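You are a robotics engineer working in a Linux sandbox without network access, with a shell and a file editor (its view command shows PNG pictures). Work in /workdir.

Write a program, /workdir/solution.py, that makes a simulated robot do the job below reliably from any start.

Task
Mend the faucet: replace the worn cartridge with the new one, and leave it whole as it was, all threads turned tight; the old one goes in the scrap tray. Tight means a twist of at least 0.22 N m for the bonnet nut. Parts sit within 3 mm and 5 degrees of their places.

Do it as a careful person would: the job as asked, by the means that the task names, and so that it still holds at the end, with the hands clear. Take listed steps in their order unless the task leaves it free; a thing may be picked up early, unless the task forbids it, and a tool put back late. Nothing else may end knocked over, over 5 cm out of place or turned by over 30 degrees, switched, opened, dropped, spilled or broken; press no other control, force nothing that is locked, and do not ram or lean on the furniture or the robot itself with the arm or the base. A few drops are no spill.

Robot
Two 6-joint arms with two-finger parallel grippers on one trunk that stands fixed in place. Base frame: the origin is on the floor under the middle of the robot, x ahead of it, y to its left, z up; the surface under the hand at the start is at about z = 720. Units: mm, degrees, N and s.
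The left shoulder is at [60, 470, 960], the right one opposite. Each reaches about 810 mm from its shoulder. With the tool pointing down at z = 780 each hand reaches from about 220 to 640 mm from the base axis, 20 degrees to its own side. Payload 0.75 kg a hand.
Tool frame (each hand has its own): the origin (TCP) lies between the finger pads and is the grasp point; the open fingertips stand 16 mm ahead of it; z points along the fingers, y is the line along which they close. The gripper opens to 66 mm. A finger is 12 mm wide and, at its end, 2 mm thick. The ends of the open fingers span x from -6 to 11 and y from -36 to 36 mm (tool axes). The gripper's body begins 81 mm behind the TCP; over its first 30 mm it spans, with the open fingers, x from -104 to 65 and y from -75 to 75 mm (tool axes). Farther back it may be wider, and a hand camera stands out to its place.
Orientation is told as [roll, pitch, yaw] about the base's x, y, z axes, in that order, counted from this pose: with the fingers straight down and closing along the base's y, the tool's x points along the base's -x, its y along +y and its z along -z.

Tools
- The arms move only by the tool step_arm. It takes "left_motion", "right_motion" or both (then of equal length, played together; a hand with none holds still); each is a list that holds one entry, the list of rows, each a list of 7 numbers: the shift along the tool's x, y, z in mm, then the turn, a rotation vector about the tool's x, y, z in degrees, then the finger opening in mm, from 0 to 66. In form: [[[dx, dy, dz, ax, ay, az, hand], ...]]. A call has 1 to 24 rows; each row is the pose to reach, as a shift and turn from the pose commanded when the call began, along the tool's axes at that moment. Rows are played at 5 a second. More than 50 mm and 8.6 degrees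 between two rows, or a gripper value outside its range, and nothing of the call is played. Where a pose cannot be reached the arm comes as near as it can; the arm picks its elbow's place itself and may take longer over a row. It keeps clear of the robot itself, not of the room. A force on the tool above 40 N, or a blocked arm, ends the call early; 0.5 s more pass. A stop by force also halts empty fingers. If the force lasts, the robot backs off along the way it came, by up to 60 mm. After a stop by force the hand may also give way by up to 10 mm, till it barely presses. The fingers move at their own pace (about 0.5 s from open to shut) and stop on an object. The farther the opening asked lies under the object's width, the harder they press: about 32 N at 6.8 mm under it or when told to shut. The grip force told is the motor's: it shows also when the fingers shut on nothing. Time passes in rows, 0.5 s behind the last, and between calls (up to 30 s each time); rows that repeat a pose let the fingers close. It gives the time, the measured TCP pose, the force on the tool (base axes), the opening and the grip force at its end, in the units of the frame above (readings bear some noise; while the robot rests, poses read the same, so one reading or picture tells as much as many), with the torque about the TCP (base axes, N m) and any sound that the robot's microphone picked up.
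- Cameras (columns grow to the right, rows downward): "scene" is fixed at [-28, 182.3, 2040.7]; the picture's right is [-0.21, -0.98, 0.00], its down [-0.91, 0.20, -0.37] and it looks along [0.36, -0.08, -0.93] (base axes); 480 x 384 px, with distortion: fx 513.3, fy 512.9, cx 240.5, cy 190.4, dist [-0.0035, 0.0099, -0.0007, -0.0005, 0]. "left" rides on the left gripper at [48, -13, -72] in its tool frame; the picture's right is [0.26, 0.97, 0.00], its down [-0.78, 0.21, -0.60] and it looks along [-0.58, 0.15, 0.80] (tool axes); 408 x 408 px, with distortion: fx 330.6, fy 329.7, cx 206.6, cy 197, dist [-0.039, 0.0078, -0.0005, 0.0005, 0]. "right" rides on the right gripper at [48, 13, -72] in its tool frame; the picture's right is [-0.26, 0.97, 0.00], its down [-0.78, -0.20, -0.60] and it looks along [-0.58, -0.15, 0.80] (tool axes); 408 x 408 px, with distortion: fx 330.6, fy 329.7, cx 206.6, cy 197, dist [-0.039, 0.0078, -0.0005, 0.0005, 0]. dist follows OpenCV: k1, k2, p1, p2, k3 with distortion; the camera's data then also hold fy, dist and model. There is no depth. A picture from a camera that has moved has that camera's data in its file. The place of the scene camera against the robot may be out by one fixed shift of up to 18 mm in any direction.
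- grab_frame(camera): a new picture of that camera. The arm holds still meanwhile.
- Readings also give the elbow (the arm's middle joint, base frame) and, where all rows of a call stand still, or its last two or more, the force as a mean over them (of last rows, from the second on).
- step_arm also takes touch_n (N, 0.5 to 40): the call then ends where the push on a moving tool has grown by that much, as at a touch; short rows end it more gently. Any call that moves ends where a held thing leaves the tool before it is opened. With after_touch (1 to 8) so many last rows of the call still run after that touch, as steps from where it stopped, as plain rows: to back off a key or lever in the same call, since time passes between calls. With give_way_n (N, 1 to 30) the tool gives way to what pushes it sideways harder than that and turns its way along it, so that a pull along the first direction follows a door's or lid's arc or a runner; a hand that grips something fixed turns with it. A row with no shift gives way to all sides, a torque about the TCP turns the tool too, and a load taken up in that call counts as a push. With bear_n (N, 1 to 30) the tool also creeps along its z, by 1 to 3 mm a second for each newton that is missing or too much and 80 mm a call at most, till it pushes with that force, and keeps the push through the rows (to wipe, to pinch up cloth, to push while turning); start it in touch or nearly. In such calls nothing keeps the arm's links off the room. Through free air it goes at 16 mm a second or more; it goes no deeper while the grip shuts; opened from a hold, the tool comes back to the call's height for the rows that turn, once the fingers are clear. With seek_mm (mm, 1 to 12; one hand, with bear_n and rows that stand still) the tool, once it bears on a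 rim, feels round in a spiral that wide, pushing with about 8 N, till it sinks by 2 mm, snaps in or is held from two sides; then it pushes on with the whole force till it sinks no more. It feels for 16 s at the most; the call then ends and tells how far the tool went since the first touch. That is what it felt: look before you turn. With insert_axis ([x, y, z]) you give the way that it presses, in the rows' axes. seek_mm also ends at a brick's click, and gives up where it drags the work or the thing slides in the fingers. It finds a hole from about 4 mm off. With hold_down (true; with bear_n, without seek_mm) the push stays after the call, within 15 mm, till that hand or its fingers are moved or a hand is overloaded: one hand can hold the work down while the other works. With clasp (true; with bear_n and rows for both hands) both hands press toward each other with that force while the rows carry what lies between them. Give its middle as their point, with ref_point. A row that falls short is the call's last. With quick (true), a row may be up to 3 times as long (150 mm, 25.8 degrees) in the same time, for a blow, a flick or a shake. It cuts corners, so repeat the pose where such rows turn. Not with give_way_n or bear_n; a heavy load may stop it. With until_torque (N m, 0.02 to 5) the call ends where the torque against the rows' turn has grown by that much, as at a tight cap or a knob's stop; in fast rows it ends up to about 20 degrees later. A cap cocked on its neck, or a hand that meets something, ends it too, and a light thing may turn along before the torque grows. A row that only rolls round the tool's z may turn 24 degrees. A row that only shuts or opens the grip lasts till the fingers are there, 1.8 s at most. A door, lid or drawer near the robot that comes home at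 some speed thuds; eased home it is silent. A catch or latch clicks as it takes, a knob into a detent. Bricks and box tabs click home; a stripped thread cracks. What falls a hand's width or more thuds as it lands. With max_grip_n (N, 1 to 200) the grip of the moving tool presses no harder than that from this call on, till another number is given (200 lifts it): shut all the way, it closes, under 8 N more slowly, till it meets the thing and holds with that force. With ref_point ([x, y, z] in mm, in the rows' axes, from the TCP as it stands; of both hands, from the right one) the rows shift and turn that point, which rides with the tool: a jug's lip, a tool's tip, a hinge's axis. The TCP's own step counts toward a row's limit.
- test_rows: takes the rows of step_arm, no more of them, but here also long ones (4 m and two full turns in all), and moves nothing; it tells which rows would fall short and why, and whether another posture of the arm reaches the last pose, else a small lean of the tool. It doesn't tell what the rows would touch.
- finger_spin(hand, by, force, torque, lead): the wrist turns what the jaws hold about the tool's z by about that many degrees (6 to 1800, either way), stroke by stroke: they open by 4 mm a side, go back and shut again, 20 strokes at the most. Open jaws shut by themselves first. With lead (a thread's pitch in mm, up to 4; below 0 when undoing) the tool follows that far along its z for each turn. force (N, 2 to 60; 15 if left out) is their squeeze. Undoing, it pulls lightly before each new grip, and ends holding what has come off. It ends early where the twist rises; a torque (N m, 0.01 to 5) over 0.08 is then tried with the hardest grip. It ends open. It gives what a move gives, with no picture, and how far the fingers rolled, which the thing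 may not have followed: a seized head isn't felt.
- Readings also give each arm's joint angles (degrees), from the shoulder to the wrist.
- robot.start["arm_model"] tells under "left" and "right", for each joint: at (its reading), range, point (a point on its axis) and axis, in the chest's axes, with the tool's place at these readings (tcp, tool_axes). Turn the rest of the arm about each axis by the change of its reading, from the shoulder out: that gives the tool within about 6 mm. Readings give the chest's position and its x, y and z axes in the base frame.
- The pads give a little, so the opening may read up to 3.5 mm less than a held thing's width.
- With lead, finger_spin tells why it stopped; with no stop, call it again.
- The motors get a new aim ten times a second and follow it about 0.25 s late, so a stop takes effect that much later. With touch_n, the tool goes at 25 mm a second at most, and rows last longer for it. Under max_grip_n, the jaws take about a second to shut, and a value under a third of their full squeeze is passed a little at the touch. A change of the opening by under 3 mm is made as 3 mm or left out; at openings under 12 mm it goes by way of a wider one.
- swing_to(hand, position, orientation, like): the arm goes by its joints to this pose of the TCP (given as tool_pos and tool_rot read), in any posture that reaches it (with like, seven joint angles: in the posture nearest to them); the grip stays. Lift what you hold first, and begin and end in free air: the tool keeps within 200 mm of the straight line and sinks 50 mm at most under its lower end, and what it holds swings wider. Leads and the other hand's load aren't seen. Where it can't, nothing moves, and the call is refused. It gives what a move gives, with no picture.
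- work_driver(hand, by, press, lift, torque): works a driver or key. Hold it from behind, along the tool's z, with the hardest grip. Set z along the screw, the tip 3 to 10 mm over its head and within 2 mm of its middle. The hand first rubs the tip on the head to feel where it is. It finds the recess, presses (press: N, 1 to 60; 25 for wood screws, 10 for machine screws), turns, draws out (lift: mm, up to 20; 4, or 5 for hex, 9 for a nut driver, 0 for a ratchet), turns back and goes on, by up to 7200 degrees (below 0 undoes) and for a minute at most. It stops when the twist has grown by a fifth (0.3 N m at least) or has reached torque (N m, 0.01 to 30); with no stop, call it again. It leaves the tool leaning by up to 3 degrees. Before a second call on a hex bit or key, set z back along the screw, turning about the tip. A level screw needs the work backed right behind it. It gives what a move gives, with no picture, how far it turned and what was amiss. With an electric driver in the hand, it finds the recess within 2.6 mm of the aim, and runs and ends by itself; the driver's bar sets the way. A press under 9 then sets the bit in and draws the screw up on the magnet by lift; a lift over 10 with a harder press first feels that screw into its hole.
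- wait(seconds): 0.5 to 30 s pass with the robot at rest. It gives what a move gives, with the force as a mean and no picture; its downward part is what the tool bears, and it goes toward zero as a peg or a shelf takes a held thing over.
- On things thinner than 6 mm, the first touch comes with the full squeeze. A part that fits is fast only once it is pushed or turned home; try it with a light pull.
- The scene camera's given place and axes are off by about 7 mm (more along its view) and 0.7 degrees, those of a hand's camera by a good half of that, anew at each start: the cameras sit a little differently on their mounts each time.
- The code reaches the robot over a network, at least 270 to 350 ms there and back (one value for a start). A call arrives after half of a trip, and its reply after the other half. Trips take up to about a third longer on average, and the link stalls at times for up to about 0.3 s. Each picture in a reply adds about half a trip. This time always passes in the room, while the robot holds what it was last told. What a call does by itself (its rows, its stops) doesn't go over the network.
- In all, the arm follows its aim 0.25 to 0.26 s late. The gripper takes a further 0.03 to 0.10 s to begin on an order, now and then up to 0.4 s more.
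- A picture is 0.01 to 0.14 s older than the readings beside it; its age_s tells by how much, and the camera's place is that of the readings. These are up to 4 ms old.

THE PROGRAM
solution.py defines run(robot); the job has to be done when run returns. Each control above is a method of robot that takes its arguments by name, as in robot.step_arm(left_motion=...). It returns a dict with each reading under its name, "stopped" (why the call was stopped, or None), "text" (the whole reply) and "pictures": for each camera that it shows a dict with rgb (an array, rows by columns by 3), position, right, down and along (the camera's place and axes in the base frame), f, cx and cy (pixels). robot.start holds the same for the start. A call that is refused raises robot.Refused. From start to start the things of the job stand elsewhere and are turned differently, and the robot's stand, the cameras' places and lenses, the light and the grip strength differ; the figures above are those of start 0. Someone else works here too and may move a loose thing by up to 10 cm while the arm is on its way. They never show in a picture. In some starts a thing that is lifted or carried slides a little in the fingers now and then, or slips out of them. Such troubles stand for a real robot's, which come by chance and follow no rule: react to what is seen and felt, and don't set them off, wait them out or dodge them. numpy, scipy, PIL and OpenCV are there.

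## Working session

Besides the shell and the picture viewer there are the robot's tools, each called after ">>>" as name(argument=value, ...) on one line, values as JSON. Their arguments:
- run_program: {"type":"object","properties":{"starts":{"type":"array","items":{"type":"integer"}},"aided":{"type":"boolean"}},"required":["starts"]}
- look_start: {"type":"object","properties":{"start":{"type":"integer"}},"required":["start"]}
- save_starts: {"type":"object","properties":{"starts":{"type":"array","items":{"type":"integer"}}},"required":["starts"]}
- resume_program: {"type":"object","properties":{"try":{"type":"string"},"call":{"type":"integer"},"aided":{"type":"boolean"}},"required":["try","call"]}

Start 0 reads:
t: 0.0
left_tool_pos: [352.5, 225.7, 1082.8]
left_tool_rot: [0.5, 0.5, 0.0]
left_ft_force: [-0.4, -0.5, 0.3]
left_moment: [0.02, -0.01, 0.02]
left_width: 65.9
left_finger_force: 0.0
left_joint angles: [39.9, 4.9, 0.0, 79.6, 0.0, 96.2, 39.8]
left_elbow: [125.0, 416.0, 1254.0]
right_tool_pos: [348.6, -62.3, 1023.3]
right_tool_rot: [-0.6, 0.5, 0.0]
right_ft_force: [0.3, -0.4, -1.3]
right_moment: [0.06, 0.0, -0.01]
right_width: 65.9
right_finger_force: 0.0
right_joint angles: [54.7, 30.7, 0.0, 52.5, 0.1, 97.6, 54.6]
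right_elbow: [178.0, -302.9, 1188.0]
chest position: [-0.0, -0.0, 960.1]
chest axes: [[1.0, -0.0002, 0.0], [0.0002, 1.0, 0.0], [0.0, 0.0, 1.0]]
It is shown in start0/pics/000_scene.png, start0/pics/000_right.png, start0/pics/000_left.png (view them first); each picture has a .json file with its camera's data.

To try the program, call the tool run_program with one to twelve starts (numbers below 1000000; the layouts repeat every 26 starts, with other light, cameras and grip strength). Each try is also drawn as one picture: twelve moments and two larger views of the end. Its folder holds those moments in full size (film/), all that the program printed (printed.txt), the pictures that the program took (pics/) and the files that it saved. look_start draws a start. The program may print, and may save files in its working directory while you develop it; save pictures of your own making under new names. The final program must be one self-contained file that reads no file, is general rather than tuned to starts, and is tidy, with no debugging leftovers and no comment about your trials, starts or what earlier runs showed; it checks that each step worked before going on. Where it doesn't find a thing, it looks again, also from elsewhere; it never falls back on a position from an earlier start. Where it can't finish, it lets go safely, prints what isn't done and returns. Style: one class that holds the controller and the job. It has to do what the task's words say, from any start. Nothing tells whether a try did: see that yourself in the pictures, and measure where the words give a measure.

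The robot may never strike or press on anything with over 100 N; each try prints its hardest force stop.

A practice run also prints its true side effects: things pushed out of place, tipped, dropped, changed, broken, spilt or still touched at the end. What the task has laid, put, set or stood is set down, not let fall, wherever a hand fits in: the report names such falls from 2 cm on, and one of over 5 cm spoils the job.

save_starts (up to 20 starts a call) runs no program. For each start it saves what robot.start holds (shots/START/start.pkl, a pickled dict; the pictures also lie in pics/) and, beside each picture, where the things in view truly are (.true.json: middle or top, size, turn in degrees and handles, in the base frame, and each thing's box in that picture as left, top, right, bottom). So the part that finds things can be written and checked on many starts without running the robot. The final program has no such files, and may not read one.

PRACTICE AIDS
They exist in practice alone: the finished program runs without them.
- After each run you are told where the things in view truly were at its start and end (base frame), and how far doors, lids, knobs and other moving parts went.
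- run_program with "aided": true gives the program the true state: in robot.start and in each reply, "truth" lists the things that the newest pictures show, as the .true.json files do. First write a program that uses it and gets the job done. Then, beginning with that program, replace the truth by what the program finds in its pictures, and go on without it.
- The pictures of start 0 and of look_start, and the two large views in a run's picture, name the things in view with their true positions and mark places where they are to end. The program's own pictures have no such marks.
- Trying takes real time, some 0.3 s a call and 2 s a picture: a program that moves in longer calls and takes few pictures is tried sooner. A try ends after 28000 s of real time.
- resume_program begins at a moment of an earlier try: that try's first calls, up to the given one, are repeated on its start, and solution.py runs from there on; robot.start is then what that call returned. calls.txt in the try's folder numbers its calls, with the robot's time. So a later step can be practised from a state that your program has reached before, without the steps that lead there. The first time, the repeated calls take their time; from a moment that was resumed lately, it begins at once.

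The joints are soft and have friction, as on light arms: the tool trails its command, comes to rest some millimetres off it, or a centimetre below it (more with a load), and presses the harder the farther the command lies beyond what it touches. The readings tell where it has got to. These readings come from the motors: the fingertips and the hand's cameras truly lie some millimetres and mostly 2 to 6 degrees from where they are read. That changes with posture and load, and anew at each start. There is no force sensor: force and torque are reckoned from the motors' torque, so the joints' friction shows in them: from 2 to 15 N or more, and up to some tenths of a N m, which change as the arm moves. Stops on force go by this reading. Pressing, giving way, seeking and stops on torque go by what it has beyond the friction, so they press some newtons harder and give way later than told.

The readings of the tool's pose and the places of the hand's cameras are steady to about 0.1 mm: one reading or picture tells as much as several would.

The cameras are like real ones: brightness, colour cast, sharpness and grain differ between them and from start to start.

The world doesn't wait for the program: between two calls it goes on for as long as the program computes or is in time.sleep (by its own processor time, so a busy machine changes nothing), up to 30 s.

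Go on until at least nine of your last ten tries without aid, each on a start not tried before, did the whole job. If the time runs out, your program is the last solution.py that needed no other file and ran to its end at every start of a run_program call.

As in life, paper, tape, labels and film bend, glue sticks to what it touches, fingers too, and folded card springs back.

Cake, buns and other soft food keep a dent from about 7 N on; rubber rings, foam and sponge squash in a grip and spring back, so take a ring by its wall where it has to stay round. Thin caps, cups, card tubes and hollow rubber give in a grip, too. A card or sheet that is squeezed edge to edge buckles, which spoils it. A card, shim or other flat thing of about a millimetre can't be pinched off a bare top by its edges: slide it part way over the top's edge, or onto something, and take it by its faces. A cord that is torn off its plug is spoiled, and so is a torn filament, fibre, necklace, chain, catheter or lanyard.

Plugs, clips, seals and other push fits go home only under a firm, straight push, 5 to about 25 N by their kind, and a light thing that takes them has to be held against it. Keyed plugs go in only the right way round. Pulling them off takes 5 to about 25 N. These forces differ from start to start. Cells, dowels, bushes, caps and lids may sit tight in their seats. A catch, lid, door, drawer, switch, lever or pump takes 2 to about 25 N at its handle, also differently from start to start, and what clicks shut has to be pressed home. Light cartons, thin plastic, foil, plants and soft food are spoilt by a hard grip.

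```bash
cd /workdir; ls -laR . | head -50; cat start0/pics/*.json; nproc; python3 -V
```

```text
.:
total 16
drwxr-xr-x  4 agent agent 4096 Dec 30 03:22 .
drwxr-xr-x 22 root  root  4096 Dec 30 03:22 ..
drwxr-xr-x  2 agent agent 4096 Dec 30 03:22 pics
drwxr-xr-x  3 agent agent 4096 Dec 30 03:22 start0

./pics:
total 8
drwxr-xr-x 2 agent agent 4096 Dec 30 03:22 .
drwxr-xr-x 4 agent agent 4096 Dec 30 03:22 ..

./start0:
total 12
drwxr-xr-x 3 agent agent 4096 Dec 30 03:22 .
drwxr-xr-x 4 agent agent 4096 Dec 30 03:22 ..
drwxr-xr-x 2 agent agent 4096 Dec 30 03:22 pics

./start0/pics:
total 772
drwxr-xr-x 2 agent agent   4096 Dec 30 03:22 .
drwxr-xr-x 3 agent agent   4096 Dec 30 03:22 ..
-rw-r--r-- 1 agent agent    271 Jan  1  1970 000_left.json
-rw-r--r-- 1 agent agent 230482 Jan  1  1970 000_left.png
-rw-r--r-- 1 agent agent    273 Jan  1  1970 000_right.json
-rw-r--r-- 1 agent agent 251201 Jan  1  1970 000_right.png
-rw-r--r-- 1 agent agent    276 Jan  1  1970 000_scene.json
-rw-r--r-- 1 agent agent 282038 Jan  1  1970 000_scene.png
{"position": [305.0, 212.8, 1155.1], "right": [-0.2562, 0.9666, 0.0097], "down": [0.78, 0.2007, 0.5927], "along": [0.5709, 0.1594, -0.8054], "f": 330.6, "cx": 206.6, "cy": 197.0, "fy": 329.7, "dist": [-0.039, 0.0078, -0.0005, 0.0005, 0], "model": "radial", "age_s": 0.04}{"position": [301.5, -47.6, 1095.0], "right": [0.2548, 0.9669, -0.0126], "down": [0.7802, -0.198, 0.5933], "along": [0.5712, -0.161, -0.8049], "f": 330.6, "cx": 206.6, "cy": 197.0, "fy": 329.7, "dist": [-0.039, 0.0078, -0.0005, 0.0005, 0], "model": "radial", "age_s": 0.03}{"position": [-28.0, 182.3, 2040.7], "right": [-0.2144, -0.9768, 0.0], "down": [-0.9081, 0.1993, -0.3684], "along": [0.3598, -0.079, -0.9297], "f": 513.3, "cx": 240.5, "cy": 190.4, "fy": 512.9, "dist": [-0.0035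, 0.0099, -0.0007, -0.0005, 0], "model": "radial", "age_s": 0.029}2
Python 3.13.15
```

View /workdir/start0/pics/000_scene.png

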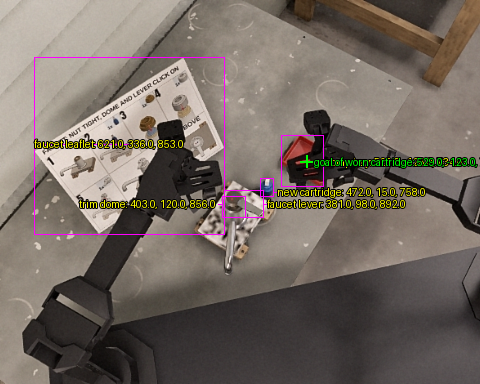

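View /workdir/start0/pics/000_right.png

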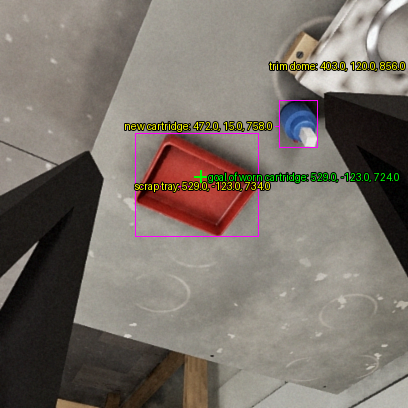

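View /workdir/start0/pics/000_left.png

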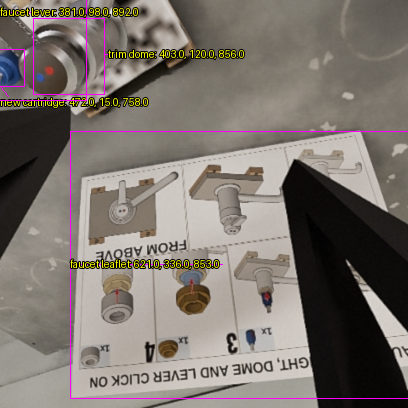

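>>> save_starts(starts=[0,1,2,3,4,5,6,7,8,9,10,11,12,13,14,15,16,17,18,19])

```text
shots/0: start.pkl, pics/000_scene.true.json, pics/000_right.true.json, pics/000_left.true.json
shots/1: start.pkl, pics/000_scene.true.json, pics/000_right.true.json, pics/000_left.true.json
shots/2: start.pkl, pics/000_scene.true.json, pics/000_right.true.json, pics/000_left.true.json
shots/3: start.pkl, pics/000_scene.true.json, pics/000_right.true.json, pics/000_left.true.json
shots/4: start.pkl, pics/000_scene.true.json, pics/000_right.true.json, pics/000_left.true.json
shots/5: start.pkl, pics/000_scene.true.json, pics/000_right.true.json, pics/000_left.true.json
shots/6: start.pkl, pics/000_scene.true.json, pics/000_right.true.json, pics/000_left.true.json
shots/7: start.pkl, pics/000_scene.true.json, pics/000_right.true.json, pics/000_left.true.json
shots/8: start.pkl, pics/000_scene.true.json, pics/000_right.true.json, pics/000_left.true.json
shots/9: start.pkl, pics/000_scene.true.json, pics/000_right.true.json, pics/000_left.true.json
shots/10: start.pkl, pics/000_scene.true.json, pics/000_right.true.json, pics/000_left.true.json
shots/11: start.pkl, pics/000_scene.true.json, pics/000_right.true.json, pics/000_left.true.json
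shots/12: start.pkl, pics/000_scene.true.json, pics/000_right.true.json, pics/000_left.true.json
shots/13: start.pkl, pics/000_scene.true.json, pics/000_right.true.json, pics/000_left.true.json
shots/14: start.pkl, pics/000_scene.true.json, pics/000_right.true.json, pics/000_left.true.json
shots/15: start.pkl, pics/000_scene.true.json, pics/000_right.true.json, pics/000_left.true.json
shots/16: start.pkl, pics/000_scene.true.json, pics/000_right.true.json, pics/000_left.true.json
shots/17: start.pkl, pics/000_scene.true.json, pics/000_right.true.json, pics/000_left.true.json
shots/18: start.pkl, pics/000_scene.true.json, pics/000_right.true.json, pics/000_left.true.json
shots/19: start.pkl, pics/000_scene.true.json, pics/000_right.true.json, pics/000_left.true.json
```

>>> save_starts(starts=[20,21,22,23,24,25,26,27,28,29,30,31,32,33,34,35,36,37,38,39])

```text
shots/20: start.pkl, pics/000_scene.true.json, pics/000_right.true.json, pics/000_left.true.json
shots/21: start.pkl, pics/000_scene.true.json, pics/000_right.true.json, pics/000_left.true.json
shots/22: start.pkl, pics/000_scene.true.json, pics/000_right.true.json, pics/000_left.true.json
shots/23: start.pkl, pics/000_scene.true.json, pics/000_right.true.json, pics/000_left.true.json
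shots/24: start.pkl, pics/000_scene.true.json, pics/000_right.true.json, pics/000_left.true.json
shots/25: start.pkl, pics/000_scene.true.json, pics/000_right.true.json, pics/000_left.true.json
shots/26: start.pkl, pics/000_scene.true.json, pics/000_right.true.json, pics/000_left.true.json
shots/27: start.pkl, pics/000_scene.true.json, pics/000_right.true.json, pics/000_left.true.json
shots/28: start.pkl, pics/000_scene.true.json, pics/000_right.true.json, pics/000_left.true.json
shots/29: start.pkl, pics/000_scene.true.json, pics/000_right.true.json, pics/000_left.true.json
shots/30: start.pkl, pics/000_scene.true.json, pics/000_right.true.json, pics/000_left.true.json
shots/31: start.pkl, pics/000_scene.true.json, pics/000_right.true.json, pics/000_left.true.json
shots/32: start.pkl, pics/000_scene.true.json, pics/000_right.true.json, pics/000_left.true.json
shots/33: start.pkl, pics/000_scene.true.json, pics/000_right.true.json, pics/000_left.true.json
shots/34: start.pkl, pics/000_scene.true.json, pics/000_right.true.json, pics/000_left.true.json
shots/35: start.pkl, pics/000_scene.true.json, pics/000_right.true.json, pics/000_left.true.json
shots/36: start.pkl, pics/000_scene.true.json, pics/000_right.true.json, pics/000_left.true.json
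shots/37: start.pkl, pics/000_scene.true.json, pics/000_right.true.json, pics/000_left.true.json
shots/38: start.pkl, pics/000_scene.true.json, pics/000_right.true.json, pics/000_left.true.json
shots/39: start.pkl, pics/000_scene.true.json, pics/000_right.true.json, pics/000_left.true.json
```

```bash
cd /workdir; ls shots/0 shots/0/pics; cat shots/0/pics/*.true.json; python3 -c "
import pickle,pprint
d=pickle.load(open('shots/0/start.pkl','rb'))
for k,v in d.items():
    if k=='pictures':
        for c,p in v.items(): print(c,{a:(b if a!='rgb' else b.shape) for a,b in p.items()})
    else: print(k); pprint.pprint(v,width=200)
"; pip list 2>/dev/null
```

```text
shots/0:
pics
start.pkl

shots/0/pics:
000_left.json
000_left.png
000_left.true.json
000_right.json
000_right.png
000_right.true.json
000_scene.json
000_scene.png
000_scene.true.json
{"time_s": 0.0, "things": [{"name": "new cartridge", "centre": [472.0, 15.0, 758.0], "size": [35.0, 38.0, 77.0], "yaw": 68.0, "tilt": 0, "foot_top_z": [720.0, 797.0], "box": [-8, 49, 24, 86]}, {"name": "trim dome", "centre": [403.0, 120.0, 856.0], "size": [57.0, 56.0, 32.0], "yaw": -45.0, "tilt": 0, "foot_top_z": [840.0, 872.0], "box": [33, 18, 104, 94]}, {"name": "faucet lever", "centre": [381.0, 98.0, 892.0], "size": [44.0, 105.0, 38.0], "yaw": -45.0, "tilt": 0, "foot_top_z": [873.0, 911.0], "box": [-8, -9, 86, 100]}, {"name": "scrap tray", "top": [529.0, -123.0, 724.0], "size": [120.0, 90.0], "yaw": 45.0}, {"name": "scrap tray", "centre": [529.0, -123.0, 734.0], "size": [130.0, 100.0, 28.0], "yaw": 45.0, "tilt": 0, "foot_top_z": [720.0, 748.0]}, {"name": "faucet leaflet", "centre": [621.0, 336.0, 853.0], "size": [420.0, 193.0, 265.0], "yaw": -64.0, "tilt": 0, "foot_top_z": [720.0, 985.0], "box": [70, 131, 422, 398]}]}{"time_s":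 0.0, "things": [{"name": "new cartridge", "centre": [472.0, 15.0, 758.0], "size": [35.0, 38.0, 77.0], "yaw": 68.0, "tilt": 0, "foot_top_z": [720.0, 797.0], "box": [279, 100, 317, 147]}, {"name": "trim dome", "centre": [403.0, 120.0, 856.0], "size": [57.0, 56.0, 32.0], "yaw": -45.0, "tilt": 0, "foot_top_z": [840.0, 872.0], "box": [420, 56, 422, 76]}, {"name": "faucet lever", "centre": [381.0, 98.0, 892.0], "size": [44.0, 105.0, 38.0], "yaw": -45.0, "tilt": 0, "foot_top_z": [873.0, 911.0]}, {"name": "scrap tray", "top": [529.0, -123.0, 724.0], "size": [120.0, 90.0], "yaw": 45.0}, {"name": "scrap tray", "centre": [529.0, -123.0, 734.0], "size": [130.0, 100.0, 28.0], "yaw": 45.0, "tilt": 0, "foot_top_z": [720.0, 748.0], "box": [135, 133, 258, 236]}, {"name": "faucet leaflet", "centre": [621.0, 336.0, 853.0], "size": [420.0, 193.0, 265.0], "yaw": -64.0, "tilt": 0, "foot_top_z": [720.0, 985.0]}]}{"time_s": 0.0, "things": [{"name": "new cartridge", "centre": [472.0, 15.0, 758.0], "size": [35.0, 38.0, 77.0], "yaw": 68.0, "tilt": 0, "foot_top_z": [720.0, 797.0], "box": [260, 178, 273, 196]}, {"name": "trim dome", "centre": [403.0, 120.0, 856.0], "size": [57.0, 56.0, 32.0], "yaw": -45.0, "tilt": 0, "foot_top_z": [840.0, 872.0], "box": [222, 196, 245, 217]}, {"name": "faucet lever", "centre": [381.0, 98.0, 892.0], "size": [44.0, 105.0, 38.0], "yaw": -45.0, "tilt": 0, "foot_top_z": [873.0, 911.0], "box": [224, 190, 263, 217]}, {"name": "scrap tray", "top": [529.0, -123.0, 724.0], "size": [120.0, 90.0], "yaw": 45.0}, {"name": "scrap tray", "centre": [529.0, -123.0, 734.0], "size": [130.0, 100.0, 28.0], "yaw": 45.0, "tilt": 0, "foot_top_z": [720.0, 748.0], "box": [281, 135, 323, 186]}, {"name": "faucet leaflet", "centre": [621.0, 336.0, 853.0], "size": [420.0, 193.0, 265.0], "yaw": -64.0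, "tilt": 0, "foot_top_z": [720.0, 985.0], "box": [34, 57, 224, 234]}]}stopped
None
text
('t: 0.0\n'
 'left_tool_pos: [352.5, 225.7, 1082.8]\n'
 'left_tool_rot: [0.5, 0.5, 0.0]\n'
 'left_ft_force: [-0.4, -0.5, 0.3]\n'
 'left_moment: [0.02, -0.01, 0.02]\n'
 'left_width: 65.9\n'
 'left_finger_force: 0.0\n'
 'left_joint angles: [39.9, 4.9, 0.0, 79.6, 0.0, 96.2, 39.8]\n'
 'left_elbow: [125.0, 416.0, 1254.0]\n'
 'right_tool_pos: [348.6, -62.3, 1023.3]\n'
 'right_tool_rot: [-0.6, 0.5, 0.0]\n'
 'right_ft_force: [0.3, -0.4, -1.3]\n'
 'right_moment: [0.06, 0.0, -0.01]\n'
 'right_width: 65.9\n'
 'right_finger_force: 0.0\n'
 'right_joint angles: [54.7, 30.7, 0.0, 52.5, 0.1, 97.6, 54.6]\n'
 'right_elbow: [178.0, -302.9, 1188.0]\n'
 'chest position: [-0.0, -0.0, 960.1]\n'
 'chest axes: [[1.0, -0.0002, 0.0], [0.0002, 1.0, 0.0], [0.0, 0.0, 1.0]]')
t
0.0
left_tool_pos
[352.5, 225.7, 1082.8]
left_tool_rot
[0.5, 0.5, 0.0]
left_ft_force
[-0.4, -0.5, 0.3]
left_moment
[0.02, -0.01, 0.02]
left_width
65.9
left_finger_force
0.0
left_joint angles
[39.9, 4.9, 0.0, 79.6, 0.0, 96.2, 39.8]
left_elbow
[125.0, 416.0, 1254.0]
right_tool_pos
[348.6, -62.3, 1023.3]
right_tool_rot
[-0.6, 0.5, 0.0]
right_ft_force
[0.3, -0.4, -1.3]
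right_moment
[0.06, 0.0, -0.01]
right_width
65.9
right_finger_force
0.0
right_joint angles
[54.7, 30.7, 0.0, 52.5, 0.1, 97.6, 54.6]
right_elbow
[178.0, -302.9, 1188.0]
chest position
[-0.0, -0.0, 960.1]
chest axes
[[1.0, -0.0002, 0.0], [0.0002, 1.0, 0.0], [0.0, 0.0, 1.0]]
scene {'position': array([ -28. ,  182.3, 2040.7]), 'right': array([-0.2144, -0.9768,  0.    ]), 'down': array([-0.9081,  0.1993, -0.3684]), 'along': array([ 0.3598, -0.079 , -0.9297]), 'f': 513.3, 'cx': 240.5, 'cy': 190.4, 'fy': 512.9, 'dist': array([-0.0035,  0.0099, -0.0007, -0.0005,  0.    ]), 'model': 'radial', 'age_s': 0.029, 'rgb': (384, 480, 3)}
right {'position': array([ 301.5,  -47.6, 1095. ]), 'right': array([ 0.2548,  0.9669, -0.0126]), 'down': array([ 0.7802, -0.198 ,  0.5933]), 'along': array([ 0.5712, -0.161 , -0.8049]), 'f': 330.6, 'cx': 206.6, 'cy': 197.0, 'fy': 329.7, 'dist': array([-0.039 ,  0.0078, -0.0005,  0.0005,  0.    ]), 'model': 'radial', 'age_s': 0.03, 'rgb': (408, 408, 3)}
left {'position': array([ 305. ,  212.8, 1155.1]), 'right': array([-0.2562,  0.9666,  0.0097]), 'down': array([0.78  , 0.2007, 0.5927]), 'along': array([ 0.5709,  0.1594, -0.8054]), 'f': 330.6, 'cx': 206.6, 'cy': 197.0, 'fy': 329.7, 'dist': array([-0.039 ,  0.0078, -0.0005,  0.0005,  0.    ]), 'model': 'radial', 'age_s': 0.04, 'rgb': (408, 408, 3)}
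arm_model
{'left': {'at': [39.86, 4.89, 0.01, 79.61, -0.01, 96.2, 39.78],
          'axis': [[0.0, 0.0, -1.0], [0.6409, 0.7676, 0.0], [0.0, 0.0, 0.0], [0.6409, 0.7676, 0.0], [-0.7641, 0.6379, -0.0959], [0.6409, 0.7676, 0.0002], [0.0092, -0.008, 0.9999]],
          'point': [[60.0, 470.0, -48.1], [60.0, 470.0, 0.0], [60.0, 470.0, 0.0], [125.2, 415.6, 293.8], [278.0, 288.0, 313.0], [354.4, 224.2, 322.6], [353.4, 225.0, 217.9]],
          'range': [[-175.0, 175.0], [-104.0, 70.0], [0.0, 0.0], [2.0, 178.0], [-175.0, 175.0], [-105.0, 126.0], [-175.0, 175.0]],
          'slides': [False, False, False, False, False, False, False],
          'tcp': [352.6, 225.8, 122.9],
          'tool_axes': [[-1.0, 0.0005, 0.0084], [0.0005, 1.0, 0.008], [-0.0084, 0.008, -0.9999]]},
 'right': {'at': [54.69, 30.7, 0.0, 52.5, 0.06, 97.62, 54.61],
           'axis': [[0.0, 0.0, 1.0], [-0.816, 0.5781, 0.0], [0.0, 0.0, 0.0], [-0.816, 0.5781, 0.0], [0.574, 0.8102, 0.1185], [-0.8161, 0.578, 0.001], [-0.009, -0.0109, -0.9999]],
           'point': [[60.0, -470.0, -48.0], [60.0, -470.0, 0.0], [60.0, -470.0, 0.0], [178.1, -303.3, 227.6], [292.9, -141.2, 251.3], [350.3, -60.2, 263.1], [349.4, -61.3, 158.4]],
           'range': [[-175.0, 175.0], [-104.0, 70.0], [0.0, 0.0], [2.0, 178.0], [-175.0, 175.0], [-105.0, 126.0], [-175.0, 175.0]],
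           'slides': [False, False, False, False, False, False, False],
           'tcp': [348.6, -62.4, 63.4],
           'tool_axes': [[-1.0, -0.0006, 0.0082], [-0.0007, 0.9999, -0.0109], [-0.0082, -0.0109, -0.9999]]}}
```

```bash
cd /workdir; mkdir -p v; python3 -c "
from PIL import Image
for name,rng in (('a',range(0,12)),('b',range(12,26))):
    W=Image.new('RGB',(480*4,384*4))
    for i,s in enumerate(rng):
        W.paste(Image.open(f'shots/{s}/pics/000_scene.png'),(480*(i%4),384*(i//4)))
    W.save(f'v/scenes_{name}.png')
"
```

```text
(no output)
```

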